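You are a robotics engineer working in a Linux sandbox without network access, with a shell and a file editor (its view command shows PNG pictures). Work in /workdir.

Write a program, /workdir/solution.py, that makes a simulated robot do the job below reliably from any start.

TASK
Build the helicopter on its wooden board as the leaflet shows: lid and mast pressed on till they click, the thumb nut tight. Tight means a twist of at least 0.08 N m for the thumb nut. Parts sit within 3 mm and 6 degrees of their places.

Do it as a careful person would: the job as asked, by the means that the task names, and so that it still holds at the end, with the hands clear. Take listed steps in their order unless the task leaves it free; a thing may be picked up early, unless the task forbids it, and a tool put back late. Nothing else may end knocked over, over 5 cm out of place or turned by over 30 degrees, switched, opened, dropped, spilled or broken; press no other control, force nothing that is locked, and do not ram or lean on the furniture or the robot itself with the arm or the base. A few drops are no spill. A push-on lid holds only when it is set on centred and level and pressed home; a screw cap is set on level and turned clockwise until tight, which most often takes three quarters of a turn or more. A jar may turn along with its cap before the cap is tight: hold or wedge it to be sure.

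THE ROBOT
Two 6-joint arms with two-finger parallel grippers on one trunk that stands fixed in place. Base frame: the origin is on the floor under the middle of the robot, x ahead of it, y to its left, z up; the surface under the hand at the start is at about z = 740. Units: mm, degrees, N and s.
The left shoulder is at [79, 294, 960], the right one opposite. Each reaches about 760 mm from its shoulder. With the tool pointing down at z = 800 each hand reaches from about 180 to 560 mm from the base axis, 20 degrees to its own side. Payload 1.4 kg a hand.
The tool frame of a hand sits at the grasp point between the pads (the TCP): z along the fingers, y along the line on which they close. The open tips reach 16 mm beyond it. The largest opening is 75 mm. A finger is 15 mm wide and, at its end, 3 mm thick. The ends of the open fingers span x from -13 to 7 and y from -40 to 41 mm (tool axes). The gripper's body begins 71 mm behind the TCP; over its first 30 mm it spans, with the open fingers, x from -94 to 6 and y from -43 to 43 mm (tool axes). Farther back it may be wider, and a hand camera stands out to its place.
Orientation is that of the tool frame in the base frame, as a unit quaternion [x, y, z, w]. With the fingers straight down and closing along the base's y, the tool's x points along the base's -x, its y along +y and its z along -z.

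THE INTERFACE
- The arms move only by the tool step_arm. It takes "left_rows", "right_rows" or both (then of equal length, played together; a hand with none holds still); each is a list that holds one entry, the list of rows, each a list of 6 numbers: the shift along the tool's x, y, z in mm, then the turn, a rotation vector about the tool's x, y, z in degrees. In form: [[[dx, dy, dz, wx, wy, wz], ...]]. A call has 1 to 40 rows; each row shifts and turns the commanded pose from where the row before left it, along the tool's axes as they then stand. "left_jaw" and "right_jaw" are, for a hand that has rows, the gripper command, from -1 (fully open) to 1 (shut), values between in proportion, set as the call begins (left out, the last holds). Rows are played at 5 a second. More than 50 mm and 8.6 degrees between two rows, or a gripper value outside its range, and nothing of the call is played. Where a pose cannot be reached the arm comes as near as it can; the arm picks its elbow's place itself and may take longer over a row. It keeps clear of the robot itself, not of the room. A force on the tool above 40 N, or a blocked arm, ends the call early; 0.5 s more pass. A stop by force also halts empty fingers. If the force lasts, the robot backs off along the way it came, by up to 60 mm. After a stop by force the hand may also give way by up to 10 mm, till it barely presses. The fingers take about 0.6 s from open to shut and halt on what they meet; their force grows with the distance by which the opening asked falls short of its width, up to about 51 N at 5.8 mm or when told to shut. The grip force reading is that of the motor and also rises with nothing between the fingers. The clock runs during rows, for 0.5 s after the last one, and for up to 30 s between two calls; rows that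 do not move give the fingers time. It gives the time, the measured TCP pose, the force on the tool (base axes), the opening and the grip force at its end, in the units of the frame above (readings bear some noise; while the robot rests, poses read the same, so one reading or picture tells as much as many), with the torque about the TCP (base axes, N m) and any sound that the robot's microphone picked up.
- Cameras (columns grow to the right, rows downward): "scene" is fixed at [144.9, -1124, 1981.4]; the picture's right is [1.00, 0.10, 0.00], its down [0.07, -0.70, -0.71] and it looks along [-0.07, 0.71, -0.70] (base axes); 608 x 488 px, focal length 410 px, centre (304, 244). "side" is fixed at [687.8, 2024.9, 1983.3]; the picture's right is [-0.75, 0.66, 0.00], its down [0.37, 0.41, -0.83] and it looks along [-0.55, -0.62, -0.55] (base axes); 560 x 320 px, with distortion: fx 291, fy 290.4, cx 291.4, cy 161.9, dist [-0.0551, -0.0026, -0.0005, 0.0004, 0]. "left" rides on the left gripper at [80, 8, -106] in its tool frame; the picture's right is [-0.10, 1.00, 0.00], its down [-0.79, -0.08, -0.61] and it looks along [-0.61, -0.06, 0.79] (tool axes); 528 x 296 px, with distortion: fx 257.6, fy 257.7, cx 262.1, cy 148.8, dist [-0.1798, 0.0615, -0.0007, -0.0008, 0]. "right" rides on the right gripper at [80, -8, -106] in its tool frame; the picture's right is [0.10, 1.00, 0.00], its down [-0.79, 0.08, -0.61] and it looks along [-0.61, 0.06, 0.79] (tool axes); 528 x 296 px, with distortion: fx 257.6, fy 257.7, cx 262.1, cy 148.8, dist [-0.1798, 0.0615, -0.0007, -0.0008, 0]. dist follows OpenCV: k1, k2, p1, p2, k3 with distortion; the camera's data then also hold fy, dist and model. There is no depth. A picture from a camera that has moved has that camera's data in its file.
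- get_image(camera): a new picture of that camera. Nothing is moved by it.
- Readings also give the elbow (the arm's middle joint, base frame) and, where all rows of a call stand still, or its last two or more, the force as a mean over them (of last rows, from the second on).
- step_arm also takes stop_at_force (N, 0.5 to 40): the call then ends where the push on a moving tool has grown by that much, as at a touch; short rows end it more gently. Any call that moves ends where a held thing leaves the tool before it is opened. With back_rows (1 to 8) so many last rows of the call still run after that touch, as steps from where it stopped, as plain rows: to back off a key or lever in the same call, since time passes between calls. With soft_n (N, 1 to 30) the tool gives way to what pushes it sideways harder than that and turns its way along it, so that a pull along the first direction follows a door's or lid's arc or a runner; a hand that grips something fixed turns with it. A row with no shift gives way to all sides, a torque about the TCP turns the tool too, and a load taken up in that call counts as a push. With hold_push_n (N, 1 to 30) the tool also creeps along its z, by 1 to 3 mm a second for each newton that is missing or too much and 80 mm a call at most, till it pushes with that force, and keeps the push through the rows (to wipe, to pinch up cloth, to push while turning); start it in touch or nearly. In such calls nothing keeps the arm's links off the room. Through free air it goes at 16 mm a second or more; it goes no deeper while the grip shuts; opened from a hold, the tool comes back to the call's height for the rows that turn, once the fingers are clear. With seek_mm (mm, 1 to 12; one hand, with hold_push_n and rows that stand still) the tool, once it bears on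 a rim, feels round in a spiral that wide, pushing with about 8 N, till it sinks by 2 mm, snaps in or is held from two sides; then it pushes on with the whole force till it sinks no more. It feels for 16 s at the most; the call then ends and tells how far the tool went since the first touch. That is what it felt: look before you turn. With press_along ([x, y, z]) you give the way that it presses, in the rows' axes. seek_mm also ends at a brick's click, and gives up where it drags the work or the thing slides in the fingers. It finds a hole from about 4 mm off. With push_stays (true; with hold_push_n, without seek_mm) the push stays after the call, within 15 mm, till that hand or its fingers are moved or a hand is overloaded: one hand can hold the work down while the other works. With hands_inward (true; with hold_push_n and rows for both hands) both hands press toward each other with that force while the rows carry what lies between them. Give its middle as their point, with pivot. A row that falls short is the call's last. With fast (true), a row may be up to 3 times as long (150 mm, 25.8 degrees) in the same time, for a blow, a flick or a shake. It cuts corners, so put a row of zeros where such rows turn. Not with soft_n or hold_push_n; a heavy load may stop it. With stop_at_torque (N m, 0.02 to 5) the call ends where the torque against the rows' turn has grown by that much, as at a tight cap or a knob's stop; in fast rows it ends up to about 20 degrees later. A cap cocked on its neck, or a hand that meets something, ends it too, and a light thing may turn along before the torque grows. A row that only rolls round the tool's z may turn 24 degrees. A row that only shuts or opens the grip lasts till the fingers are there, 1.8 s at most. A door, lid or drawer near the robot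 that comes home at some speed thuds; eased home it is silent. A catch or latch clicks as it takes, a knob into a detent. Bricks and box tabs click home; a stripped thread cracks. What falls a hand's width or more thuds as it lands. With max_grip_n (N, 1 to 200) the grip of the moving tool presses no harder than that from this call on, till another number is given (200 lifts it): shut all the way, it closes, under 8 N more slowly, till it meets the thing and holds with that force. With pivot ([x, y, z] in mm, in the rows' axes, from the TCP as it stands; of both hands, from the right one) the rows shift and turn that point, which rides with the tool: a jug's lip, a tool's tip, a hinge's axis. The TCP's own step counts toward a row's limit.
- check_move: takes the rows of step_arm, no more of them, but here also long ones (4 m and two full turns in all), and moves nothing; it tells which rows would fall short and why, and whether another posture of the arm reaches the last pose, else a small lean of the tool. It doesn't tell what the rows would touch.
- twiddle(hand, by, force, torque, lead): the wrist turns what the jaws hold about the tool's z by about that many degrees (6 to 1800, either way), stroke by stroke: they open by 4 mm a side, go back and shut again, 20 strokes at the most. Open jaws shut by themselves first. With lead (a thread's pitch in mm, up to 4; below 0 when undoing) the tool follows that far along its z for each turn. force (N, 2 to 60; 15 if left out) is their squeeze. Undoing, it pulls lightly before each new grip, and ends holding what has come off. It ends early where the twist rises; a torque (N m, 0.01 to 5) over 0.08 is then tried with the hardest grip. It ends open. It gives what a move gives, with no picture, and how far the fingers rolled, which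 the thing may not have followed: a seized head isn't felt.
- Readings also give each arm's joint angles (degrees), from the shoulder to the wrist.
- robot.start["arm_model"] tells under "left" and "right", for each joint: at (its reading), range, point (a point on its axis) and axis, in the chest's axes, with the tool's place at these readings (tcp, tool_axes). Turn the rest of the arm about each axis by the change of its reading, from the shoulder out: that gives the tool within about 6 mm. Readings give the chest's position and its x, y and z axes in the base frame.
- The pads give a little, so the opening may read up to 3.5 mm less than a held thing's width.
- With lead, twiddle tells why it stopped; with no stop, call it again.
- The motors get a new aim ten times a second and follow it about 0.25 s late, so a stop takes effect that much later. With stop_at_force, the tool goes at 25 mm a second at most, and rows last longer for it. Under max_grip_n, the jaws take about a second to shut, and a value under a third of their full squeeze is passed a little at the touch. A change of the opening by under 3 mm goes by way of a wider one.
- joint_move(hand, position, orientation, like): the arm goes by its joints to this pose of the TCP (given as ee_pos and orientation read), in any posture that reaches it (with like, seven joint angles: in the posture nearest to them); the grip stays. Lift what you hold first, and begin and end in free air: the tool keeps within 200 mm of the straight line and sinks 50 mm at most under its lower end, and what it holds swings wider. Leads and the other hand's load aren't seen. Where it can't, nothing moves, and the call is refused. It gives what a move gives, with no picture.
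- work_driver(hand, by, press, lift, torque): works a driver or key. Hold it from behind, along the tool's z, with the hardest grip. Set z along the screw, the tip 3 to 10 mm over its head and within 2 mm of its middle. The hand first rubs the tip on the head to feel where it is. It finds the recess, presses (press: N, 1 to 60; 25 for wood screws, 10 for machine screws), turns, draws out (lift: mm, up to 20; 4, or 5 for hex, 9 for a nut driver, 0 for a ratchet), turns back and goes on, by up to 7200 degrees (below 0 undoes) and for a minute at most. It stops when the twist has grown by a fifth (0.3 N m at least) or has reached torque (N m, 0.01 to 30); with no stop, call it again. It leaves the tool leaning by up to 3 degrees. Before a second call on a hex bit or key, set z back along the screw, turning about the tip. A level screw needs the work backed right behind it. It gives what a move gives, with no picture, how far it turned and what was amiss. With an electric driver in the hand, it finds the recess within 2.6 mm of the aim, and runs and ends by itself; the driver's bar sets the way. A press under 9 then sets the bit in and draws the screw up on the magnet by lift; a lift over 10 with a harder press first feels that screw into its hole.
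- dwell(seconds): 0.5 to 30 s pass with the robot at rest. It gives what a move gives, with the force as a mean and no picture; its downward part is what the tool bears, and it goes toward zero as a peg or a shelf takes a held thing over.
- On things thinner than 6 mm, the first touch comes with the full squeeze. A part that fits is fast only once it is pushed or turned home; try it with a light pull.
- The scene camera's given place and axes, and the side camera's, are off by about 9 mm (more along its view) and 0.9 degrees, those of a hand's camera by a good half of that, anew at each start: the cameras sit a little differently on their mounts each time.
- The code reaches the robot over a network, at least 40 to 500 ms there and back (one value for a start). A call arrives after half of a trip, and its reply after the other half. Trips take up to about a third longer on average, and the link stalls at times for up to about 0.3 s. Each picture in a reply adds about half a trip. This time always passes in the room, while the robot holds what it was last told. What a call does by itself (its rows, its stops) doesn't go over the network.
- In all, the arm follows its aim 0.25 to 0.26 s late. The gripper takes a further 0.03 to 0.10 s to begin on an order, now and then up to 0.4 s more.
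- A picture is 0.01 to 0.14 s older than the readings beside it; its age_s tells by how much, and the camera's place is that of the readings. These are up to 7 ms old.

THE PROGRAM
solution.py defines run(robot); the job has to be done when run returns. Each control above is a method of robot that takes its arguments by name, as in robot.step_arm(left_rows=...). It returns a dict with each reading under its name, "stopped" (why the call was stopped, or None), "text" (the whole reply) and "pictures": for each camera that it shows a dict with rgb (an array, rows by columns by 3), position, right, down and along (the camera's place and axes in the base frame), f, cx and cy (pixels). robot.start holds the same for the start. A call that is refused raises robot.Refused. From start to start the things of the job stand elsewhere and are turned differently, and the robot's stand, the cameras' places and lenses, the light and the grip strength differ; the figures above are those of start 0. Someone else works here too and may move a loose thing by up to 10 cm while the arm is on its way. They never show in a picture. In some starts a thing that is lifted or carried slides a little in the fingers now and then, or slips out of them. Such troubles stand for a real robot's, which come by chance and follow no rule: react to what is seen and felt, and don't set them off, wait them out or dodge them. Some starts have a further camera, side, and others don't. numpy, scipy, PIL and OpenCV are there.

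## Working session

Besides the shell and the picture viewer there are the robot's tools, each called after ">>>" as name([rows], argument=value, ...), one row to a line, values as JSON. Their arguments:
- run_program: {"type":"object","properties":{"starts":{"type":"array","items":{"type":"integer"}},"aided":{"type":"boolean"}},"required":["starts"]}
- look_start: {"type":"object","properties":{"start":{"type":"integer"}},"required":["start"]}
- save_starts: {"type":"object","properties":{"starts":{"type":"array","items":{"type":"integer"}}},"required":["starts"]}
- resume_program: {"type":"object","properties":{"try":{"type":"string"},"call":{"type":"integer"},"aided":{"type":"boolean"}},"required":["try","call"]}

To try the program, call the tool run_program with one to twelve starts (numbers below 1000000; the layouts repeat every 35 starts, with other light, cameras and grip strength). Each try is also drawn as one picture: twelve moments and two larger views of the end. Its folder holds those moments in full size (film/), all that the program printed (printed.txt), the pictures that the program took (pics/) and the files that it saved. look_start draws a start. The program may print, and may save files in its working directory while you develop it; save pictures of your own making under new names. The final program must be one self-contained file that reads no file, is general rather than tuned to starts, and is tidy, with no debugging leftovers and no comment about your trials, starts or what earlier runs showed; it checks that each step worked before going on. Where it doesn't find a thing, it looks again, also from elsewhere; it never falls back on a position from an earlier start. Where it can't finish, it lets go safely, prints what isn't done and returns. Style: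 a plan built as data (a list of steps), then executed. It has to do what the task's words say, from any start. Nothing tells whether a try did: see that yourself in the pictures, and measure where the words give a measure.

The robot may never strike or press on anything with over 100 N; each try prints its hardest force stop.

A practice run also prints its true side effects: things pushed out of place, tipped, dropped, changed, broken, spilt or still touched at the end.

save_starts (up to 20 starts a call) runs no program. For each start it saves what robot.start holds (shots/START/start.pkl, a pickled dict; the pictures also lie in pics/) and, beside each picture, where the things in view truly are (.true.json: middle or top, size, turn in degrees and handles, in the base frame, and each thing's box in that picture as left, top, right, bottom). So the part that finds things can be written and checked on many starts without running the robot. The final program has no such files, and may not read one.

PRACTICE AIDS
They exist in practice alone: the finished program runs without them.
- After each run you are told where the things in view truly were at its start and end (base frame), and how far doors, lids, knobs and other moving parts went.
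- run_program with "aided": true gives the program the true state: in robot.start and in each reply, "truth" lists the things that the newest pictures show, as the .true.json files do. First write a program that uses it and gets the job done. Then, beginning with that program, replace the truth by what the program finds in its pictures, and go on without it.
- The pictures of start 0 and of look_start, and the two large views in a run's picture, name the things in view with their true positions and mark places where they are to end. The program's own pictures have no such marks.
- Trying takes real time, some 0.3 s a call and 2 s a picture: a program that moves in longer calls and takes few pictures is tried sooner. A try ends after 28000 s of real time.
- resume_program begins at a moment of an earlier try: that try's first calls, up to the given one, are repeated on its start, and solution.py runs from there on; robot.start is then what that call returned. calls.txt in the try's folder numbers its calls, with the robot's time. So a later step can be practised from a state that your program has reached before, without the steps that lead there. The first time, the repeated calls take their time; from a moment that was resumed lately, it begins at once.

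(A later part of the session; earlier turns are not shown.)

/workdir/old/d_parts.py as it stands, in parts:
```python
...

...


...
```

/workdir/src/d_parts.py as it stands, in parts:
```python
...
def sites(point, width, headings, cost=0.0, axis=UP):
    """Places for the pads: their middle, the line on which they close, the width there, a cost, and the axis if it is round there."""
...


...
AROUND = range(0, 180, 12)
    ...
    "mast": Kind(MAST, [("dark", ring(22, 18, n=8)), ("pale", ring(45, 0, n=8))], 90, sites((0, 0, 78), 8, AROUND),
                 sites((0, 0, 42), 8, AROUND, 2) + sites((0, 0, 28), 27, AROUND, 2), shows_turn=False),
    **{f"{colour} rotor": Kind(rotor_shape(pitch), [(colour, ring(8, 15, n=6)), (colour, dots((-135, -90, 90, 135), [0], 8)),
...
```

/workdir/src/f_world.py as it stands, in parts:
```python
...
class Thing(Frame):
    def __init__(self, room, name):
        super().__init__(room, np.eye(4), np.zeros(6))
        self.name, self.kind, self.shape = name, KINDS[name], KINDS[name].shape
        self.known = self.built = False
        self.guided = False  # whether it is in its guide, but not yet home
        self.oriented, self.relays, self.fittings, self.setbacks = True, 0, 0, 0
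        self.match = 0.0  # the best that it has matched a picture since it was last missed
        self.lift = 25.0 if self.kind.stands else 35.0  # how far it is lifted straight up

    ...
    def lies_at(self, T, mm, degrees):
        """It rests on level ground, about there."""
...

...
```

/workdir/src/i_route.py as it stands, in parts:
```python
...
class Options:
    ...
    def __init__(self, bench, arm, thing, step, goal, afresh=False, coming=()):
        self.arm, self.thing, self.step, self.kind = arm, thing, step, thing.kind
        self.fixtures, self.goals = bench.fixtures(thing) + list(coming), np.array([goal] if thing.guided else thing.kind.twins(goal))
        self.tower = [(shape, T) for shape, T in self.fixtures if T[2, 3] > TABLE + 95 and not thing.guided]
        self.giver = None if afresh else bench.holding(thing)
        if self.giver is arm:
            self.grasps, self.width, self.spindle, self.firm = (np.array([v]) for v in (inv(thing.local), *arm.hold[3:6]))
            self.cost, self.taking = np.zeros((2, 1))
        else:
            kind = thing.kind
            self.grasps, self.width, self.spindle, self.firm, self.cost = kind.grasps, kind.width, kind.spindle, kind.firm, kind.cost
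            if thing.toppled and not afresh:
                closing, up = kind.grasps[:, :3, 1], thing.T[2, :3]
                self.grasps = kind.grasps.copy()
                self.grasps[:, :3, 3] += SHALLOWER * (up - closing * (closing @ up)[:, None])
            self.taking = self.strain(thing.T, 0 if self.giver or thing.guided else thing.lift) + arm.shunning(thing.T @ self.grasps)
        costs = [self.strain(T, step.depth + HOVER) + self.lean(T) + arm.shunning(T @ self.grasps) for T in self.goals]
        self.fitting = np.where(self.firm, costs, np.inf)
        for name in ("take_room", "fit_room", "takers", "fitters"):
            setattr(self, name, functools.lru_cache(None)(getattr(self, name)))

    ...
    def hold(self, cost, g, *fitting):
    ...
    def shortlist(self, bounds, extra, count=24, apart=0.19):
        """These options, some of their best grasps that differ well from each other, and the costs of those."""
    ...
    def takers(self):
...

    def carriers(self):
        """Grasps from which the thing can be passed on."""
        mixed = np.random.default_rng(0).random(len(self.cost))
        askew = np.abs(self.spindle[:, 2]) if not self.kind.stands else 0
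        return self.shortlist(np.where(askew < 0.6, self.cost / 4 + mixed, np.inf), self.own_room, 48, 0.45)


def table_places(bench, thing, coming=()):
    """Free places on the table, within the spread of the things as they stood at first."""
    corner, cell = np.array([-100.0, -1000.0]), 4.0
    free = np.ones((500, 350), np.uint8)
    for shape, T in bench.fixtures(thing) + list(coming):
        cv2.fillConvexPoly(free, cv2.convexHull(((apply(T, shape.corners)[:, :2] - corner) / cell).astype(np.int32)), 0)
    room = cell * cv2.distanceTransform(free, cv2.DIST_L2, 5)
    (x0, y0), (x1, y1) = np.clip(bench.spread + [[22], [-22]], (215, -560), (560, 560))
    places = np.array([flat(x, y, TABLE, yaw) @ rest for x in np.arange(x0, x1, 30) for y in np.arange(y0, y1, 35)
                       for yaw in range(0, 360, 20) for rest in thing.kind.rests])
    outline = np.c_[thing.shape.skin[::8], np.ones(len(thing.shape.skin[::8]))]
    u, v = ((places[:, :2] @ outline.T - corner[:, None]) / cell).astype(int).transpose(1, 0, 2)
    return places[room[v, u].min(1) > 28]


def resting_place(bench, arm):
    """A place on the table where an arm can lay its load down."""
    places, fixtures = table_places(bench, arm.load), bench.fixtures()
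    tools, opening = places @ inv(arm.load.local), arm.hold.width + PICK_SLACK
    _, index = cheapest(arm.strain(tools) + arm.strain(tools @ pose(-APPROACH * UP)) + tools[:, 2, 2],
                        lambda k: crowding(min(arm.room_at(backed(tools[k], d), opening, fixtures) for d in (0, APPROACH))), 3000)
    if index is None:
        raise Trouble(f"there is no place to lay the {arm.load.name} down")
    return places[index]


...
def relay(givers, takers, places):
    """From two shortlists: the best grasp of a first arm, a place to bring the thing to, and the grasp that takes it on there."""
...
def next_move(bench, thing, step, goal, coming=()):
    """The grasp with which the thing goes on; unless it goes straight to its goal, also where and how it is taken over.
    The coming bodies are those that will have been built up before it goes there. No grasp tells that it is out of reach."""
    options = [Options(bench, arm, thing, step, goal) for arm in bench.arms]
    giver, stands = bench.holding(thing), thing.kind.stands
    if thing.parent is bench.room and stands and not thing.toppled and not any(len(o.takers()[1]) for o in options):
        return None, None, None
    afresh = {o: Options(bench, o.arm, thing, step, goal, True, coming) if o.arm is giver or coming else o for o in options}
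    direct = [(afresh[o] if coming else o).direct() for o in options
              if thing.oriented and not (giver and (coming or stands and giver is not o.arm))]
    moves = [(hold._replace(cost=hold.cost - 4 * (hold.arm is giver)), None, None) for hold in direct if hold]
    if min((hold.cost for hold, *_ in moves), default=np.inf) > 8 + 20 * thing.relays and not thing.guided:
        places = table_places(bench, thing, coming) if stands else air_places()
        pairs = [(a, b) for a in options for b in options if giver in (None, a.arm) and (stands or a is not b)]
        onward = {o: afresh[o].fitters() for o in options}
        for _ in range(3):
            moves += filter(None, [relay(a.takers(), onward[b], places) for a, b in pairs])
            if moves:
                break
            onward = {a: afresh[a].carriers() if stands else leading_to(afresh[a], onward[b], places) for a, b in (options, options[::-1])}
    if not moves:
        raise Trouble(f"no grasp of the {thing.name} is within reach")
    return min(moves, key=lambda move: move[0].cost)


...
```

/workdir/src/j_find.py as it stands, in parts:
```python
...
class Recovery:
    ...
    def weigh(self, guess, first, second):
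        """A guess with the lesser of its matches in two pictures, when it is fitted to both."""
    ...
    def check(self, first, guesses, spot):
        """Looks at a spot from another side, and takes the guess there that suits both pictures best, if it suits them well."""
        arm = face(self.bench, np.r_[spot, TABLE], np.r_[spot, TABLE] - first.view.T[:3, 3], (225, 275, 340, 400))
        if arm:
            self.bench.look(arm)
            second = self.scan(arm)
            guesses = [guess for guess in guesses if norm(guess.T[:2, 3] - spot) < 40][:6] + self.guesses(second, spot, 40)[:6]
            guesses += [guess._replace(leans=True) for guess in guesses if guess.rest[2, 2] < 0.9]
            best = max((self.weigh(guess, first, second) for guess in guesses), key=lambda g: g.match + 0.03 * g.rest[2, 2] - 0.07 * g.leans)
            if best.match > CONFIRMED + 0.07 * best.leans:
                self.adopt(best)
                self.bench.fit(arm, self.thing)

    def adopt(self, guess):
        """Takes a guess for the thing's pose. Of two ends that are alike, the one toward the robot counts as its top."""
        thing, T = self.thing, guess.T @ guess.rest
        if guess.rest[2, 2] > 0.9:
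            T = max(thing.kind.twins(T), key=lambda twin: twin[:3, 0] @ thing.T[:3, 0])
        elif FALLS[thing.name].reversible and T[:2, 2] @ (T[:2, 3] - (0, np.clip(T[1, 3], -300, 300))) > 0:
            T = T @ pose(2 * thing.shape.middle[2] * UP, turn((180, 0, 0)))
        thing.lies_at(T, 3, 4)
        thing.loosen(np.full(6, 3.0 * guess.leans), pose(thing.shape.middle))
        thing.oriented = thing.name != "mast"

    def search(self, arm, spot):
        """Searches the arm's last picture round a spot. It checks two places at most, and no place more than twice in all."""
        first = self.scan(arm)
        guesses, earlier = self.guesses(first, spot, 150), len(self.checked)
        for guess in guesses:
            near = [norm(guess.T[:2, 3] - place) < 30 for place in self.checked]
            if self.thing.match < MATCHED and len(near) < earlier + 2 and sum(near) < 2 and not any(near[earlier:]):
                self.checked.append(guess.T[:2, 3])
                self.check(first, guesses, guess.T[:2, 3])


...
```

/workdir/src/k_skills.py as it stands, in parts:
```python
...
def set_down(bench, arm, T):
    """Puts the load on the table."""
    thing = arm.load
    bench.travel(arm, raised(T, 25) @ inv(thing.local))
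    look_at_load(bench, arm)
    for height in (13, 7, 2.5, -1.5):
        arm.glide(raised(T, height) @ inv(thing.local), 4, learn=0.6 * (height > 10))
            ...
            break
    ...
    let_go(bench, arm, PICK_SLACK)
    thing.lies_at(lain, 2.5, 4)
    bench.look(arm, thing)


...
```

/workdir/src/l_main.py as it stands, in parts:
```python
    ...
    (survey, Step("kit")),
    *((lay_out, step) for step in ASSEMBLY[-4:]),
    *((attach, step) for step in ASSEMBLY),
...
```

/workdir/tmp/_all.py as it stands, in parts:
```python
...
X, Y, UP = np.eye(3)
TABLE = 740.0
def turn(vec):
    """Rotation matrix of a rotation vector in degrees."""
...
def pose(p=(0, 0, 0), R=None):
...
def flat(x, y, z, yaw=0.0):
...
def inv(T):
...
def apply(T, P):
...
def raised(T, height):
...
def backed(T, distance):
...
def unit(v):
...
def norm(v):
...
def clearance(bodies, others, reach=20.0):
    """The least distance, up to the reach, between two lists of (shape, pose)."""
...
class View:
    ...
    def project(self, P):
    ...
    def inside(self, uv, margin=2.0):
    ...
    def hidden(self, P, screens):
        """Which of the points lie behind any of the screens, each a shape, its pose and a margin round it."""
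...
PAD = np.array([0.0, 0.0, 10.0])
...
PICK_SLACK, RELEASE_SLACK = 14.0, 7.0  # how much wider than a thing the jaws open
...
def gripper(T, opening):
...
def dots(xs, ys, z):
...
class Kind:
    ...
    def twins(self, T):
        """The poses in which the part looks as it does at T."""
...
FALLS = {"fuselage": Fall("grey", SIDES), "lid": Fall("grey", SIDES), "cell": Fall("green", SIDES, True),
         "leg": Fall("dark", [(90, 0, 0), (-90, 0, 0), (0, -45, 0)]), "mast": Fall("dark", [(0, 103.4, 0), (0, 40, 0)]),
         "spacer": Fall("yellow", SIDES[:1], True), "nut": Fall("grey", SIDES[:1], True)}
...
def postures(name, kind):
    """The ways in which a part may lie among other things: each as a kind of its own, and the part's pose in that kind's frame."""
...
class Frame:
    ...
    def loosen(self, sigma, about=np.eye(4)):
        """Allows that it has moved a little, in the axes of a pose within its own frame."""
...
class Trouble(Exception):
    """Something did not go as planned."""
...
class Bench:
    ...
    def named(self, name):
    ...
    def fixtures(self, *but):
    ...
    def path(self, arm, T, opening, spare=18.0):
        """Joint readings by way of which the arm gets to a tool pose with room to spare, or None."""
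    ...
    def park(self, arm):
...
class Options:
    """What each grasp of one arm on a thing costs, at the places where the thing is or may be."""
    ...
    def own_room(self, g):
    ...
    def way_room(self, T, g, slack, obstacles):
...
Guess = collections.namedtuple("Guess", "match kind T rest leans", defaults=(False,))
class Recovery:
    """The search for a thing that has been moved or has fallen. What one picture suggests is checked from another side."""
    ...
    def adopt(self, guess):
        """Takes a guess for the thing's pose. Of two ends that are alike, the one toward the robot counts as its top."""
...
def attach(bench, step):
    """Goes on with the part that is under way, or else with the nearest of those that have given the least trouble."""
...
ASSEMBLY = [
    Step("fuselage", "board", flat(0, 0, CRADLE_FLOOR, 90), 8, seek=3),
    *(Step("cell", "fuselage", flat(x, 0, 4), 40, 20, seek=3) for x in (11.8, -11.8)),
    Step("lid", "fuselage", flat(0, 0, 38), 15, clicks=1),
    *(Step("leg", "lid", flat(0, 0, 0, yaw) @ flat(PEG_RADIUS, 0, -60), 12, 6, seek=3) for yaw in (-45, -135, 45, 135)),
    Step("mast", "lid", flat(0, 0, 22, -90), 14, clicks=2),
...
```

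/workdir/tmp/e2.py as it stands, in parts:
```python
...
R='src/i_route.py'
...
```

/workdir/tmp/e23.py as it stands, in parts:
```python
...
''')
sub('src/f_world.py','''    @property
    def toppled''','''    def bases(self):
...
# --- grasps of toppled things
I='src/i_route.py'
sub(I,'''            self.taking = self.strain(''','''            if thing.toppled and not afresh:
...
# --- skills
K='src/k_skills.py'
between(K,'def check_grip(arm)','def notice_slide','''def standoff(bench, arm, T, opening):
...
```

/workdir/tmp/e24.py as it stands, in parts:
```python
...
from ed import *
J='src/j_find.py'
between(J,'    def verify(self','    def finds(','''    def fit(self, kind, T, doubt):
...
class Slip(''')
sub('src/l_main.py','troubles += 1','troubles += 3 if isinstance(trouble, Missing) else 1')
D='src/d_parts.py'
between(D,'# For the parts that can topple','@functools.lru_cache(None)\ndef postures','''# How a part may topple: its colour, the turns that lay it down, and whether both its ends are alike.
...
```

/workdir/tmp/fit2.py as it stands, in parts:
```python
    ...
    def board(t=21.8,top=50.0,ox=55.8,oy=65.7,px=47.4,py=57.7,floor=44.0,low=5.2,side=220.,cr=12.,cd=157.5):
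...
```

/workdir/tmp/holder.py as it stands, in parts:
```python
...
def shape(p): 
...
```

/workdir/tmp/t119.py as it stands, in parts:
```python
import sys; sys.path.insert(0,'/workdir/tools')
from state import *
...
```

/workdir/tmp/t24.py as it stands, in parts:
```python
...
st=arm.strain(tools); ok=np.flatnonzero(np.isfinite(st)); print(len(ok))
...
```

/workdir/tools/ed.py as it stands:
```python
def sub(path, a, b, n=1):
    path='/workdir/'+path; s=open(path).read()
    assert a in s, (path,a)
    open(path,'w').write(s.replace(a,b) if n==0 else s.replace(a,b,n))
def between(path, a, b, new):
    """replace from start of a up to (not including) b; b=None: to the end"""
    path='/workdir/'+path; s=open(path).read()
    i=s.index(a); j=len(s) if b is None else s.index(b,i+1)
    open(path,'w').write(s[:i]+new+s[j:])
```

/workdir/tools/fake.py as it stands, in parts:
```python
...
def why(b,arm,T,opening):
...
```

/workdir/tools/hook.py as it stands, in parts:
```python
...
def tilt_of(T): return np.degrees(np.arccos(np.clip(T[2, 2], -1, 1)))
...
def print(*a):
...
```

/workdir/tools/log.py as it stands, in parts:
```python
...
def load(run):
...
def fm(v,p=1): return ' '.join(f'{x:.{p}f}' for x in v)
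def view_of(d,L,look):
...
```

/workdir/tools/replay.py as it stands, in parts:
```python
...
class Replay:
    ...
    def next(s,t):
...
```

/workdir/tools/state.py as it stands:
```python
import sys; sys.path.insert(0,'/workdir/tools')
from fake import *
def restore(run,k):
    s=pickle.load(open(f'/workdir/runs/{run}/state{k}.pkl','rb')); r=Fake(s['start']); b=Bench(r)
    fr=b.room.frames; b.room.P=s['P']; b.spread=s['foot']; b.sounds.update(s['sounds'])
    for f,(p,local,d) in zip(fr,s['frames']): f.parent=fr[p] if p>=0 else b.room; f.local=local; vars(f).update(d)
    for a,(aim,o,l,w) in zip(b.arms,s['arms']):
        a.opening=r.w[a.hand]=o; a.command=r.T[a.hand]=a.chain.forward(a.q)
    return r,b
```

```bash
cd /workdir && export OMP_NUM_THREADS=1 OPENBLAS_NUM_THREADS=1 && python - <<'E'
import sys; sys.path.insert(0,'/workdir/tools')
from ed import *
J='src/j_find.py'
sub(J,'''            best = max((self.weigh(guess, first, second) for guess in guesses), key=lambda g: g.match + 0.03 * g.rest[2, 2] - 0.07 * g.leans)
''','''            upright = 0.15 if self.thing.known and not self.thing.toppled else 0.03
            best = max((self.weigh(guess, first, second) for guess in guesses), key=lambda g: g.match + upright * g.rest[2, 2] - 0.07 * g.leans)
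''')
E
(python tmp/t92.py "434,141,740,118" > tmp/t92.out 2>&1 &) ; python tmp/t119.py 2>&1 | head -9 | cut -c1-250; sleep 20; cat tmp/t92.out
```

```text
[ 168.61 -186.04  740.28] [array([ 50.89, 303.34, 920.89]), array([  62.95, -301.33,  917.91])] [355.34 -70.38 739.38]
left 974 [-1. -1. -1. -1. -1.]
   76 [ 0.02 -0.97 -0.24] [-0.01  0.24 -0.97] [(['jaws-mast5 7', 'jaws-trunk -1', 'hous-ohous 4', 'hous-trunk -1', 'wrist-trunk 5'], 'margin 17'), (['jaws-trunk -1', 'hous-trunk -1'], 'margin 13')]
   16 [ 0.27 -0.02 -0.96] [-0.96  0.08 -0.27] [(['jaws-mast5 7', 'jaws-ohous -1', 'jaws-trunk -1', 'hous-ojaws 3', 'hous-ohous -1', 'hous-ofore 8', 'hous-owrist -1', 'fore-ofore -1', 'fore-owrist -1', 'wrist-ohous -1', 'wrist-ofore -1', 'wrist-owrist
   12 [-0.15 -0.14 -0.98] [ 0.71  0.67 -0.21] [(['jaws-mast5 7', 'jaws-ohous -1', 'jaws-trunk -1', 'hous-ojaws -1', 'hous-ohous -1', 'hous-ofore 8', 'hous-owrist -1', 'fore-ofore -1', 'fore-owrist -1', 'wrist-ohous -1', 'wrist-ofore -1', 'wrist-owris
right 1550 [-1. -1. -1. -1. -1.]
   12 [-0.13  0.17 -0.98] [ 0.59 -0.78 -0.21] [(['jaws-mast5 7', 'jaws-trunk -1'], 'margin 22'), (['jaws-mast5 7', 'jaws-trunk -1'], 'margin 27')]
   12 [ 0.16 -0.14 -0.98] [-0.74  0.64 -0.21] [(['jaws-mast5 7', 'jaws-trunk -1'], 'margin 22'), (['jaws-mast5 7', 'jaws-trunk -1'], 'margin 28')]
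   8 [ 0.1  -0.09 -0.99] [-0.75  0.65 -0.14] [(['jaws-mast5 7', 'jaws-trunk -1'], 'margin 22'), (['jaws-mast5 7', 'jaws-trunk -1'], 'margin 28')]
109 fuselage 6s single ['-', '-'] []
109 lid 7s single ['0.32', '-'] []
109 cell 1s single ['-', '-'] []
109 leg 1s single ['-', '-'] []
109 mast 1s single ['-', '-'] []
109 spacer 1s single ['-', '-'] []
109 nut 3s single ['0.48', '-'] []
109 panel 0s single ['-', '-'] []
```

```bash
cd /workdir && export OMP_NUM_THREADS=1 OPENBLAS_NUM_THREADS=1 && cat > tmp/t119b.py <<'E'
import sys; sys.path.insert(0,'/workdir/tools')
from state import *
r,b=restore('021_start119',8)
t=b.named('mast')[0]; st=ASSEMBLY[8]; goal=b.named('lid')[0].T@st.at
for arm in b.arms:
    o=Options(b,arm,t,st,goal); g=np.flatnonzero(np.isfinite(o.taking))
    rooms=np.array([o.way_room(t.T,k,PICK_SLACK,o.fixtures) for k in g]); 
    print(arm.hand,len(g),np.sort(rooms)[::-1][:5])
    for k in g[np.argsort(-rooms)[:4]]:
        T=t.T@o.grasps[k]; print('  ',round(180-tilt_of(T)),apply(o.grasps[k],PAD).round(),T[:3,2],T[:3,0],o.own_room(k),round(o.taking[k],1),[why(b,arm,backed(T,d),22) for d in (0,45)])
for k in range(6):
    if attach(b,st): print('done'); break
E
python tmp/t119b.py 2>&1 | cut -c1-260 | tail -16; cat tmp/t92.out | grep -v "\[\]$"; wc -l tmp/t92.out
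```

```text
       ~~~~~~^^^^^^
  File "/workdir/tmp/_all.py", line 2417, in attach
    return advance(bench, thing, step, base)
  File "/workdir/tmp/_all.py", line 2399, in advance
    hold = prepare(bench, thing, step, goal)
  File "/workdir/tmp/_all.py", line 2379, in prepare
    return draw_in(bench, thing)
  File "/workdir/tmp/_all.py", line 2073, in draw_in
    arm, hold, shifts = drag_for(bench, thing)
                        ~~~~~~~~^^^^^^^^^^^^^^
  File "/workdir/tools/fake.py", line 35, in df
    t0=time.time(); arm,hold,sh=_df(b,t); o=50; T=t.T@hold; arm.robot.hold[arm.hand]=19
                                ~~~^^^^^
  File "/workdir/tmp/_all.py", line 1598, in drag_for
    raise Trouble(f"the {thing.name} is out of reach")
dev.Trouble: the mast is out of reach
16 tmp/t92.out
```

```bash
cd /workdir && export OMP_NUM_THREADS=1 OPENBLAS_NUM_THREADS=1 && python tmp/t119b.py 2>/dev/null | cut -c1-300 | head -12; cat tmp/t92.out | grep -v "\[\]$"; wc -l tmp/t92.out; python tools/notes.py 021 2>/dev/null | grep -A14 "119" | cut -c1-220 | head -24; ls runs/021_start119/film; python - <<'E'
import sys; sys.path.insert(0,'/workdir/tools')
import pickle
L=pickle.load(open('/workdir/tmp/lay.pkl','rb'))
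for s in L:
    near=[(n,T[:2,3].round().tolist()) for n,T in L[s] if T[0,3]<215 and n!='leg']
    if near: print(s,near)
E
```

```text
left 974 [4.2  3.93 3.89 3.89 3.87]
   24 [ 0.  0. 28.] [-0.39 -0.13 -0.91] [-0.86 -0.3   0.41] inf 0.3 [(['jaws-mast5 -1', 'jaws-trunk 2', 'hous-leg17 6', 'hous-ojaws -1', 'hous-ohous -1', 'hous-trunk 7', 'fore-ojaws -1', 'fore-ohous -1', 'fore-owrist -1', 'wrist-ojaws -1', 'wrist-ohous -1', 'wrist-owrist -1'], 'margin 24'), (['jaws-
   24 [ 0.  0. 42.] [-0.39 -0.13 -0.91] [-0.86 -0.3   0.41] inf 0.4 [(['jaws-mast5 2', 'jaws-trunk -1', 'hous-ojaws -1', 'hous-ohous -1', 'hous-trunk 7', 'fore-ojaws -1', 'fore-ohous -1', 'fore-owrist -1', 'wrist-ojaws -1', 'wrist-ohous -1', 'wrist-owrist -1'], 'margin 22'), (['jaws-mast5 8', 'jaws-
   8 [ 0.  0. 42.] [-0.14 -0.02 -0.99] [-0.98 -0.12  0.14] inf 1.2 [(['jaws-mast5 0', 'jaws-ohous 10', 'jaws-trunk -1', 'hous-mast5 -1', 'hous-ojaws -1', 'hous-ohous -1', 'hous-trunk -1', 'fore-ohous -1', 'fore-ofore -1', 'fore-owrist -1', 'wrist-ojaws -1', 'wrist-ohous -1', 'wrist-ofore -1', 'wrist
   28 [ 0.  0. 42.] [-0.45 -0.15 -0.88] [-0.83 -0.29  0.47] inf 0.6 [(['jaws-mast5 2', 'jaws-trunk -1', 'hous-leg17 6', 'hous-ojaws -1', 'hous-ohous -1', 'fore-ojaws -1', 'fore-ohous -1', 'fore-owrist -1', 'wrist-ojaws -1', 'wrist-ohous -1', 'wrist-owrist -1'], 'margin 21'), (['jaws-mast5 9', 'jaws-
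right 1550 [3.17 2.35 1.67 1.63 1.59]
   32 [ 0.  0. 28.] [-0.53  0.04 -0.85] [-0.84  0.07  0.53] inf 0.0 [(['jaws-mast5 -1', 'jaws-trunk 7', 'hous-leg17 5'], 'margin 45'), (['jaws-mast5 10'], 'margin 34')]
   28 [ 0.  0. 28.] [-0.47  0.04 -0.88] [-0.88  0.08  0.47] inf 0.0 [(['jaws-mast5 -1', 'jaws-trunk 6', 'hous-leg17 7'], 'margin 43'), (['jaws-mast5 9'], 'margin 37')]
   36 [ 0.  0. 28.] [-0.59  0.05 -0.81] [-0.81  0.07  0.59] inf 0.0 [(['jaws-mast5 -1', 'jaws-leg17 7', 'jaws-trunk 8', 'hous-board0 8', 'hous-leg17 3'], 'margin 42'), ([], 'margin 31')]
   40 [ 0.  0. 28.] [-0.62  0.19 -0.77] [-0.73  0.22  0.64] inf 0.0 [(['jaws-board0 4', 'jaws-mast5 -1', 'jaws-spacer11 8', 'jaws-trunk 6', 'hous-board0 2'], 'margin 43'), ([], 'margin 31')]
DRAG mast [ 169. -186.] 
24 tmp/t92.out
021_start115 119[the cell is not where it was.] 124[the cell is not where it was.] 661pop
021_start117
021_start119 97[the left arm was stopped: row 6 (row 6: the arm would meet the rob] 237[the left arm was stopped: row 19 (row 19: the arm would meet the o] 439[the mast is out of reach.] 439[the mast is out of reach.] 43
021_start123 704pop
021_start124 744pop 860 Not done: the lid or the mast has no
021_start125 399[the mast is not where it was.] 400thud 443[the mast is nowhere to be seen.] 483[the mast is nowhere to be seen.] 523[the mast is nowhere to be seen.] 563[the mast is nowhere to be seen.] 563 8 mast FAILE
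021_start126 648pop
021_start129 138[the left arm was stopped: stopped in row 7 (left hand): the held t] 139[the cell is not in the jaws, which stand at 0.0 mm.] 155[the jaws missed the cell and stood at 0.0 mm.] 163[the cell is not where i
021_start132 151[the left arm is held back by 13 mm.] 790pop
00_0s.png
01_39s.png
02_71s.png
03_102s.png
04_163s.png
05_218s.png
06_275s.png
07_340s.png
08_420s.png
09_524s.png
10_649s.png
11_802s.png
2 [('cell', [201.0, 143.0]), ('mast', [201.0, -529.0])]
9 [('fuselage', [191.0, 152.0]), ('spacer', [204.0, -77.0]), ('spacer', [194.0, -307.0]), ('mast', [193.0, -219.0])]
10 [('cell', [201.0, 154.0]), ('mast', [197.0, -27.0])]
14 [('cell', [182.0, 221.0]), ('mast', [179.0, -185.0]), ('nut', [213.0, 44.0])]
19 [('fuselage', [189.0, -38.0]), ('spacer', [181.0, -155.0]), ('lid', [205.0, 50.0]), ('mast', [207.0, -255.0])]
25 [('spacer', [201.0, 97.0])]
```

```bash
cd /workdir && export OMP_NUM_THREADS=1 OPENBLAS_NUM_THREADS=1 && python - <<'E'
import sys; sys.path.insert(0,'/workdir/tools')
from ed import *
sub('src/d_parts.py','sites((0, 0, 42), 8, AROUND, 2) + sites((0, 0, 28), 27, AROUND, 2)','sites((0, 0, 44), 8, AROUND, 2) + sites((0, 0, 30.5), 27, AROUND, 2)')
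sub('tmp/t119b.py',"rooms=np.array([o.way_room(t.T,k,PICK_SLACK,o.fixtures) for k in g]); ","g=np.array([k for k in g if o.own_room(k)==0]); rooms=np.array([o.way_room(t.T,k,PICK_SLACK,o.fixtures) for k in g]); ")
sub('tmp/t119b.py',"[why(b,arm,backed(T,d),22) for d in (0,45)]","[[w for w in why(b,arm,backed(T,d),o.width[k]+14)[0] if '-o' not in w] for d in (0,45)]")
E
python tmp/t119b.py 2>/dev/null | cut -c1-250 | head -14; cat tmp/t92.out | grep -v "\[\]$"; wc -l tmp/t92.out
```

```text
left 535 [4.   3.29 2.68 2.55 2.32]
   24 [ 0.  0. 30.] [-0.39 -0.13 -0.91] [-0.86 -0.3   0.41] 0.0 0.3 [['jaws-mast5 4', 'jaws-trunk -1', 'hous-leg17 7', 'hous-trunk 7'], ['jaws-trunk 7']]
   28 [ 0.  0. 44.] [-0.45 -0.15 -0.88] [-0.83 -0.29  0.47] 0.0 0.6 [['jaws-mast5 4', 'jaws-trunk -1', 'hous-leg17 7'], ['jaws-mast5 9']]
   24 [ 0.  0. 44.] [-0.39 -0.13 -0.91] [-0.86 -0.3   0.41] 0.0 0.4 [['jaws-mast5 4', 'jaws-trunk -1', 'hous-trunk 6'], ['jaws-mast5 8', 'jaws-trunk 9']]
   20 [ 0.  0. 30.] [-0.32 -0.11 -0.94] [-0.89 -0.31  0.34] 0.0 0.2 [['jaws-mast5 4', 'jaws-trunk -1', 'hous-mast5 9', 'hous-trunk 2'], ['jaws-trunk 4']]
right 833 [2.73 2.27 1.48 0.61 0.51]
   36 [ 0.  0. 31.] [-0.59  0.05 -0.81] [-0.81  0.07  0.59] 0.0 0.0 [['jaws-mast5 4', 'jaws-leg17 3', 'jaws-trunk 7', 'hous-board0 10', 'hous-leg17 4'], []]
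   32 [ 0.  0. 30.] [-0.53  0.04 -0.85] [-0.84  0.07  0.53] 0.0 0.0 [['jaws-mast5 4', 'jaws-leg17 5', 'jaws-trunk 6', 'hous-leg17 5'], []]
   28 [ 0.  0. 30.] [-0.47  0.04 -0.88] [-0.88  0.08  0.47] 0.0 0.0 [['jaws-mast5 4', 'jaws-leg17 8', 'jaws-trunk 5', 'hous-leg17 7'], []]
   40 [ 0.  0. 30.] [-0.62  0.19 -0.77] [-0.73  0.22  0.64] 0.0 0.0 [['jaws-board0 7', 'jaws-mast5 4', 'jaws-trunk 4', 'hous-board0 4'], []]
L7.3t24>relay R0.1t12 done
32 tmp/t92.out
```

```bash
cd /workdir && export OMP_NUM_THREADS=1 OPENBLAS_NUM_THREADS=1 && python - <<'E'
import sys; sys.path.insert(0,'/workdir/tools')
from ed import *
sub('src/l_main.py','for step in ASSEMBLY[-4:]),','for step in (ASSEMBLY[8], *ASSEMBLY[-4:])),')
E
cat > tmp/t93.py <<'E'
# toppled parts at random places, dry run
import sys; sys.path.insert(0,'/workdir/tools')
from state import *
import io
seed=int(sys.argv[1]); rng=np.random.default_rng(seed); runs=[106,115,117,123,126,132,124]
dev.orient=lambda b,m:setattr(m,'oriented',True)
res=collections.defaultdict(list)
for k in map(int,sys.argv[3:]):
  for n in range(int(sys.argv[2])):
    run=runs[rng.integers(len(runs))]; r,b=restore(f'021_start{run}',k); st=ASSEMBLY[k]
    for a in b.arms: b.park(a)
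    t=next(x for x in b.named(st.part) if not x.built); P=[p for p in postures(t.name,t.kind) if p[1][2,2]<.9]; kind,rest=P[rng.integers(len(P))] if t.name!='leg' else P[rng.integers(2)]
    while True:
        T=flat(rng.uniform(220,500),rng.uniform(-300,300),TABLE,rng.uniform(0,360))
        if np.abs(apply(inv(b.board.T),[T[:3,3]])[0,:2]).max()<110: T=raised(T,20)
        if clearance([(kind.shape,raised(T,2))],b.fixtures(t),1)>0.5 and (T[2,3]<745 or np.abs(apply(inv(b.board.T)@T,kind.shape.corners)[:,:2]).max()<115): break
    t.known=False; R=Recovery(b,t); R.adopt(Guess(1,kind,T,rest)); t.loosen(np.zeros(6)); t.match=1; t.relays=0
    for o in b.named(st.part):
        if o is not t and not o.built: o.setbacks=5
    out=T[:2,3]-(60,np.sign(T[1,3])*300)
    print(f"\n{run} {t.name} at {T[:3,3].round()} top·out {unit(out)@t.T[:2,2]:.1f} room {clearance([(kind.shape,T)],b.fixtures(t,b.board) if T[2,3]>745 else b.fixtures(t),80):.0f}:",end=' '); t0=time.time()
    try:
        for _ in range(8):
            if attach(b,st): ok=1; break
        else: raise Trouble('loop')
    except Trouble as e: ok=0; print('FAIL',e,end=' ')
    res[t.name].append(ok); print(f'{time.time()-t0:.0f}s',end='')
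print(); print({n:f'{sum(v)}/{len(v)}' for n,v in res.items()})
E
python tmp/t93.py 1 10 5 2 > tmp/a.out 2>&1 & python tmp/t93.py 2 6 0 3 8 10 14 > tmp/b.out 2>&1; wait; cut -c1-200 tmp/a.out tmp/b.out
```

```text
123 leg at [431.  23. 740.] top·out -0.4 room 7: L10.1t6@47>relay 5s
123 leg at [495. 277. 740.] top·out 1.0 room 39: L10.0t2@47>relay 4s
117 leg at [ 364. -230.  740.] top·out 0.5 room 9: FAIL no grasp of the leg is within reach 4s
123 leg at [368. -24. 760.] top·out 0.3 room 12: R10.1t14@67>relay 4s
123 leg at [455.   6. 740.] top·out 0.7 room 4: L9.9t2@47>relay 3s
124 leg at [261. 192. 740.] top·out 1.0 room 18: R10.6t6@47>relay 
   nopath right [199. 157. 795.] (['load-trunk 1'], 'margin 20') -> [343. -17. 998.] ([], 'margin 38')
FAIL the right arm finds no free way 3s
132 leg at [274. 181. 740.] top·out -1.0 room 34: L13.0t2@47>relay 3s
123 leg at [459. 217. 740.] top·out -0.5 room 0: FAIL no grasp of the leg is within reach 4s
117 leg at [ 297. -296.  740.] top·out -0.8 room 30: R12.5t6@47>relay 2s
115 leg at [338.  54. 740.] top·out -0.8 room 19: L10.7t2@47>relay 2s
123 cell at [ 405. -153.  760.] top·out 0.3 room 24: R7.0t22d16 1s
124 cell at [ 222. -143.  740.] top·out -1.0 room 10: FAIL no grasp of the cell is within reach 1s
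126 cell at [397. -72. 760.] top·out -0.7 room 16: FAIL no grasp of the cell is within reach 1s
123 cell at [341. 220. 740.] top·out -0.4 room 24: L3.1t38d16 2s
106 cell at [ 499. -154.  760.] top·out 0.3 room 23: FAIL no grasp of the cell is within reach 4s
117 cell at [292. 158. 740.] top·out -1.0 room 80: FAIL no grasp of the cell is within reach 2s
132 cell at [348.  52. 760.] top·out -0.3 room 44: L6.1t42>relay[6s] R1.5t8d12 9s
126 cell at [ 251. -178.  740.] top·out 0.3 room 6: FAIL no grasp of the cell is within reach 1s
115 cell at [308.  46. 740.] top·out 0.6 room 40: R5.0t46>relay[7s] R1.0t0d12 11s
124 cell at [303. 161. 740.] top·out -0.8 room 26: FAIL no grasp of the cell is within reach 4s
{'leg': '7/10', 'cell': '4/10'}

132 fuselage at [388. 137. 740.] top·out 1.0 room 1: FAIL no grasp of the fuselage is within reach 2s
124 fuselage at [297.  94. 740.] top·out -0.9 room 23: L8.8t58>relay L1.5t0 9s
115 fuselage at [341. 102. 740.] top·out -0.1 room 1: FAIL no grasp of the fuselage is within reach 16s
115 fuselage at [479. -17. 740.] top·out -0.8 room 13: R2.4t38 1s
126 fuselage at [392. 198. 740.] top·out -0.3 room 11: FAIL no grasp of the fuselage is within reach 2s
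106 fuselage at [ 248. -277.  740.] top·out -0.4 room 24: FAIL no grasp of the fuselage is within reach 11s
126 lid at [493.  55. 760.] top·out -0.8 room 34: FAIL no grasp of the lid is within reach 23s
132 lid at [ 275. -197.  740.] top·out 0.6 room 34: FAIL no grasp of the lid is within reach 14s
132 lid at [ 252. -288.  740.] top·out 0.4 room 20: R1.7t46 1s
117 lid at [346.  -7. 740.] top·out 0.0 room 49: R2.5t42 1s
126 lid at [482. 150. 740.] top·out -0.7 room 16: FAIL no grasp of the lid is within reach 22s
124 lid at [362. 279. 740.] top·out 0.1 room 3: L1.6t46 2s
106 mast at [ 375. -275.  740.] top·out -0.1 room 46: L4.2t56>relay R0.2t16 4s
123 mast at [ 440. -292.  740.] top·out -0.2 room 29: L4.1t70>relay R0.1t16 4s
123 mast at [234. -66. 740.] top·out 0.2 room 45: FAIL no grasp of the mast is within reach 3s
132 mast at [ 222. -211.  740.] top·out 0.4 room 61: L4.1t30>relay R0.1t16 3s
132 mast at [475. 277. 740.] top·out 0.9 room 1: FAIL no grasp of the mast is within reach 4s
126 mast at [272. -26. 740.] top·out -1.0 room 8: R5.4t46>relay R0.1t16 5s
124 spacer at [493.  69. 740.] top·out -0.9 room 22: L6.8t18d12 2s
124 spacer at [291.  72. 740.] top·out 0.1 room 18: FAIL no grasp of the spacer is within reach 7s
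123 spacer at [445. 194. 740.] top·out -0.5 room 80: L2.2t38d6 3s
123 spacer at [442. -56. 760.] top·out -0.7 room 25: FAIL no grasp of the spacer is within reach 4s
117 spacer at [377. 128. 740.] top·out -1.0 room 80: R2.3t38d6 3s
126 spacer at [221. 244. 740.] top·out -1.0 room 80: FAIL no grasp of the spacer is within reach 4s
123 nut at [292. -21. 740.] top·out -0.9 room 47: L2.7t10 4s
115 nut at [253. 281. 740.] top·out -0.2 room 80: R2.2t40 4s
126 nut at [399. -84. 760.] top·out -0.6 room 19: FAIL no grasp of the nut is within reach 4s
115 nut at [244. -18. 740.] top·out 0.4 room 34: FAIL no grasp of the nut is within reach 4s
123 nut at [414. 235. 740.] top·out -1.0 room 80: R2.1t51 2s
126 nut at [263. -66. 740.] top·out 0.4 room 21: R17.7t2[21s] 24s
{'fuselage': '2/6', 'lid': '3/6', 'mast': '4/6', 'spacer': '3/6', 'nut': '4/6'}
```

```bash
cd /workdir && export OMP_NUM_THREADS=1 OPENBLAS_NUM_THREADS=1 && python - <<'E'
import sys; sys.path.insert(0,'/workdir/tools')
from ed import *
I='src/i_route.py'
sub(I,'''    def carriers(self):''','''    def righters(self):
        """Grasps by which the thing can be stood up from the way it has fallen."""
        lying = self.thing.fallen @ self.grasps
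        tilt = np.maximum(self.grasps[:, 2, 2], lying[:, 2, 2]) + 1
        bounds = np.where((np.abs(lying[:, 2, 1]) < 0.15) & (tilt < 0.5), self.cost + 10 * tilt, np.inf)
        return self.shortlist(bounds + np.minimum(self.fitting.min(0), 6), self.own_room, 16, 0.1)

    def carriers(self):''')
sub(I,'def table_places(bench, thing, coming=()):','def table_places(bench, thing, rests, coming=()):')
sub(I,'for rest in thing.kind.rests])','for rest in rests])')
sub(I,'places, fixtures = table_places(bench, arm.load), bench.fixtures()','places, fixtures = table_places(bench, arm.load, [*arm.load.kind.rests, arm.load.fallen]), bench.fixtures()')
sub(I,'places = table_places(bench, thing, coming) if stands','places = table_places(bench, thing, thing.kind.rests, coming) if stands')
sub(I,'''    if not moves:
        raise Trouble(f"no grasp''','''        if stands and thing.fallen[2, 2] < 0.9 and thing.relays < 4 and min((hold.cost for hold, *_ in moves), default=np.inf) > 20:
            places = table_places(bench, thing, [thing.fallen])
            moves += filter(None, [relay(a.takers(), afresh[b].righters(), places) for a, b in pairs])
    if not moves:
        raise Trouble(f"no grasp''')
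sub(I,'if thing.toppled and not afresh:','if stands_or_lies:'.replace('stands_or_lies','thing.toppled and not afresh'))
F='src/f_world.py'
sub(F,'''        self.lift = 25.0''','''        self.fallen = self.kind.rests[0]  # its pose over level ground if it has toppled
        self.lift = 25.0''')
J='src/j_find.py'
between(J,'    def adopt(self','    def search(self','''    def adopt(self, guess):
        """Takes a guess for the thing's pose. Of two ends that are alike, the one toward the robot counts as its top."""
        thing, rest, T = self.thing, guess.rest, guess.T @ guess.rest
        if rest[2, 2] > 0.9:
            rest = max(thing.kind.twins(rest), key=lambda twin: (T @ twin)[:3, 0] @ thing.T[:3, 0])
        elif FALLS[thing.name].reversible and T[:2, 2] @ (T[:2, 3] - (0, np.clip(T[1, 3], -300, 300))) > 0:
            rest = rest @ pose(2 * thing.shape.middle[2] * UP, turn((180, 0, 0)))
        thing.lies_at(guess.T @ rest, 3, 4)
        thing.loosen(np.full(6, 3.0 * guess.leans), pose(thing.shape.middle))
        thing.fallen, thing.relays, thing.oriented = rest, 0, thing.name != "mast"

''')
sub('src/k_skills.py','''    thing.lies_at(lain, 2.5, 4)
''','''    thing.lies_at(lain, 2.5, 4)
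    thing.fallen = thing.fallen if thing.toppled else thing.kind.rests[0]
''')
E
python tmp/t93.py 1 10 5 2 > tmp/a.out 2>&1 & python tmp/t93.py 2 6 0 3 8 10 14 > tmp/b.out 2>&1; wait; cut -c1-200 tmp/a.out tmp/b.out | grep -v "^$"
```

```text
123 leg at [431.  23. 740.] top·out -0.4 room 7: L10.1t6@47>relay 4s
123 leg at [495. 277. 740.] top·out 1.0 room 39: L10.0t2@47>relay 4s
117 leg at [ 364. -230.  740.] top·out 0.5 room 9: FAIL no grasp of the leg is within reach 4s
123 leg at [368. -24. 760.] top·out 0.3 room 12: R10.1t14@67>relay 4s
123 leg at [455.   6. 740.] top·out 0.7 room 4: L9.9t2@47>relay 3s
124 leg at [261. 192. 740.] top·out 1.0 room 18: R10.6t6@47>relay 
   nopath right [199. 157. 795.] (['load-trunk 1'], 'margin 20') -> [343. -17. 998.] ([], 'margin 38')
FAIL the right arm finds no free way 4s
132 leg at [274. 181. 740.] top·out -1.0 room 34: L13.0t2@47>relay 3s
123 leg at [459. 217. 740.] top·out -0.5 room 0: FAIL no grasp of the leg is within reach 4s
117 leg at [ 297. -296.  740.] top·out -0.8 room 30: R12.5t6@47>relay 2s
115 leg at [338.  54. 740.] top·out -0.8 room 19: L10.7t2@47>relay 2s
123 cell at [ 405. -153.  760.] top·out 0.3 room 24: R7.0t22d16 1s
124 cell at [ 222. -143.  740.] top·out -1.0 room 10: L10.2t42>relay L4.2t38d20 3s
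126 cell at [397. -72. 760.] top·out -0.7 room 16: FAIL no grasp of the cell is within reach 1s
123 cell at [341. 220. 740.] top·out -0.4 room 24: L3.1t38d16 1s
106 cell at [ 499. -154.  760.] top·out 0.3 room 23: R10.6t22>relay[8s] R3.6t38d20 9s
117 cell at [292. 158. 740.] top·out -1.0 room 80: L9.0t6>relay R3.6t42d20 4s
132 cell at [348.  52. 760.] top·out -0.3 room 44: L6.1t42>relay[5s] R1.5t8d12 8s
126 cell at [ 251. -178.  740.] top·out 0.3 room 6: FAIL no grasp of the cell is within reach 2s
115 cell at [308.  46. 740.] top·out 0.6 room 40: R5.0t46>relay[7s] R1.0t0d12 10s
124 cell at [303. 161. 740.] top·out -0.8 room 26: L10.0t10>relay R3.5t50d12 6s
{'leg': '7/10', 'cell': '8/10'}
132 fuselage at [388. 137. 740.] top·out 1.0 room 1: L9.0t38>relay R4.8t34>relay L0.2t16 8s
124 fuselage at [297.  94. 740.] top·out -0.9 room 23: L8.8t58>relay L1.5t0 9s
115 fuselage at [341. 102. 740.] top·out -0.1 room 1: R8.9t34>relay[15s] L1.4t46 17s
115 fuselage at [479. -17. 740.] top·out -0.8 room 13: R2.4t38 1s
126 fuselage at [392. 198. 740.] top·out -0.3 room 11: L10.2t10>relay L1.4t46 4s
106 fuselage at [ 248. -277.  740.] top·out -0.4 room 24: L7.9t42>relay[10s] R4.7t54>relay R0.0t4 16s
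126 lid at [493.  55. 760.] top·out -0.8 room 34: L8.8t14>relay[23s] L2.1t46 25s
132 lid at [ 275. -197.  740.] top·out 0.6 room 34: R8.8t34>relay[12s] R6.2t38>relay R0.7t4 19s
132 lid at [ 252. -288.  740.] top·out 0.4 room 20: R1.7t46 2s
117 lid at [346.  -7. 740.] top·out 0.0 room 49: R2.5t42 1s
126 lid at [482. 150. 740.] top·out -0.7 room 16: L7.9t38>relay[27s] L1.6t46 29s
124 lid at [362. 279. 740.] top·out 0.1 room 3: L1.6t46 2s
106 mast at [ 375. -275.  740.] top·out -0.1 room 46: L4.2t56>relay R0.2t16 3s
123 mast at [ 440. -292.  740.] top·out -0.2 room 29: L4.1t70>relay R0.1t16 4s
123 mast at [234. -66. 740.] top·out 0.2 room 45: L12.6t41>relay[7s] L4.1t52>relay R0.1t16 11s
132 mast at [ 222. -211.  740.] top·out 0.4 room 61: L4.1t30>relay R0.1t16 4s
132 mast at [475. 277. 740.] top·out 0.9 room 1: L10.7t19>relay[5s] L4.1t32>relay R0.1t16 9s
126 mast at [272. -26. 740.] top·out -1.0 room 8: R5.4t46>relay R0.1t16 4s
124 spacer at [493.  69. 740.] top·out -0.9 room 22: L6.8t18d12 1s
124 spacer at [291.  72. 740.] top·out 0.1 room 18: L33.8t30>relay[6s] R1.6t50d3 8s
123 spacer at [445. 194. 740.] top·out -0.5 room 80: L2.2t38d6 1s
123 spacer at [442. -56. 760.] top·out -0.7 room 25: FAIL no grasp of the spacer is within reach 2s
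117 spacer at [377. 128. 740.] top·out -1.0 room 80: R2.3t38d6 1s
126 spacer at [221. 244. 740.] top·out -1.0 room 80: L8.9t6>relay R1.7t50d3 7s
123 nut at [292. -21. 740.] top·out -0.9 room 47: L2.7t10 2s
115 nut at [253. 281. 740.] top·out -0.2 room 80: R2.2t40 3s
126 nut at [399. -84. 760.] top·out -0.6 room 19: FAIL no grasp of the nut is within reach 3s
115 nut at [244. -18. 740.] top·out 0.4 room 34: L29.8t16>relay[11s] L1.3t38 14s
123 nut at [414. 235. 740.] top·out -1.0 room 80: R2.1t51 2s
126 nut at [263. -66. 740.] top·out 0.4 room 21: R17.7t2[16s] 18s
{'fuselage': '6/6', 'lid': '6/6', 'mast': '6/6', 'spacer': '5/6', 'nut': '5/6'}
```

```bash
cd /workdir && export OMP_NUM_THREADS=1 OPENBLAS_NUM_THREADS=1 && cat > tmp/t94.py <<'E'
import sys; sys.path.insert(0,'/workdir/tools')
from moment import *
for s in (106,114,115,117,123,125,126,129,132):
    run=f'021_start{s}'; d,L=load(run); sv=next(e for e in L if e['t']=='survey'); F=sv['things'][3][1]; out=[]
    for e in [e for e in L if e['t']=='look' and e['call']<sv['call']]:
        v=view_of(d,L,e); P=apply(F,dots((-14,14),(-11,11),44)); S=apply(F,[(28,0,20),(-28,0,20),(0,23,20),(0,-23,20)]); S=S[np.argmax((v.T[:3,3]-F[:3,3])@(S-S.mean(0)).T)][None]
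        k=e['hand']=='right'; scr=[(*g,1.5) for g in gripper(e['arms'][k][0],e['arms'][k][2])[:1]]
        if not v.inside(v.project(np.r_[P,S]),5).all() or v.hidden(np.r_[P,S],scr).any() or norm(v.T[:3,3]-F[:3,3])>480: continue
        low,high=v.rgb.min(2),v.rgb.max(2); white=np.median(v.rgb[(low>0.8*high)&(high>=np.percentile(high,55))|(high==high.max())],axis=0)
        val=(v.rgb/white).max(2); uv=(v.project(np.r_[P,S])+.5).astype(int); x=val[uv[:,1],uv[:,0]]
        out.append(f"e{np.degrees(np.arcsin(unit(v.T[:3,3]-F[:3,3])[2])):.0f} {fm(np.sort(x[:4]),1)}|{x[4]:.2f}")
    print(s,' ; '.join(out[:5]))
E
python tmp/t94.py
```

```text
106 e72 0.3 0.4 0.5 0.8|0.61
114 e84 0.6 0.8 0.8 0.9|0.61 ; e64 0.3 0.3 0.3 0.4|0.52 ; e42 0.2 0.2 0.2 0.3|0.51
115 e60 0.4 0.5 0.9 0.9|0.46 ; e43 0.3 0.3 0.7 0.7|0.55 ; e63 0.3 0.3 0.4 0.7|0.29 ; e44 0.2 0.3 0.3 0.3|0.35
117 e61 0.3 0.3 0.6 0.7|0.53 ; e43 0.3 0.3 0.4 0.4|0.62 ; e60 0.3 0.3 0.4 0.5|0.37
123 e65 0.3 0.3 0.7 0.7|0.56 ; e55 0.3 0.3 0.7 0.7|0.57 ; e47 0.2 0.2 0.2 0.2|0.59 ; e47 0.2 0.2 0.2 0.2|0.52
125 e66 0.4 0.5 0.7 0.8|0.83 ; e54 0.3 0.3 0.3 0.4|0.68 ; e51 0.4 0.4 0.5 0.5|0.52 ; e38 0.2 0.2 0.2 0.3|0.59
126 e67 0.3 0.3 0.5 0.8|0.52 ; e68 0.4 0.5 0.9 1.0|0.45
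129 e69 0.4 0.5 0.5 0.9|0.41 ; e57 0.3 0.4 0.9 0.9|0.57 ; e46 0.2 0.4 0.4 0.5|0.54 ; e46 0.2 0.2 0.2 0.2|0.56
132 e70 0.4 0.6 0.8 1.0|0.68 ; e55 0.3 0.3 0.6 0.7|0.51 ; e49 0.2 0.2 0.2 0.2|0.52
```

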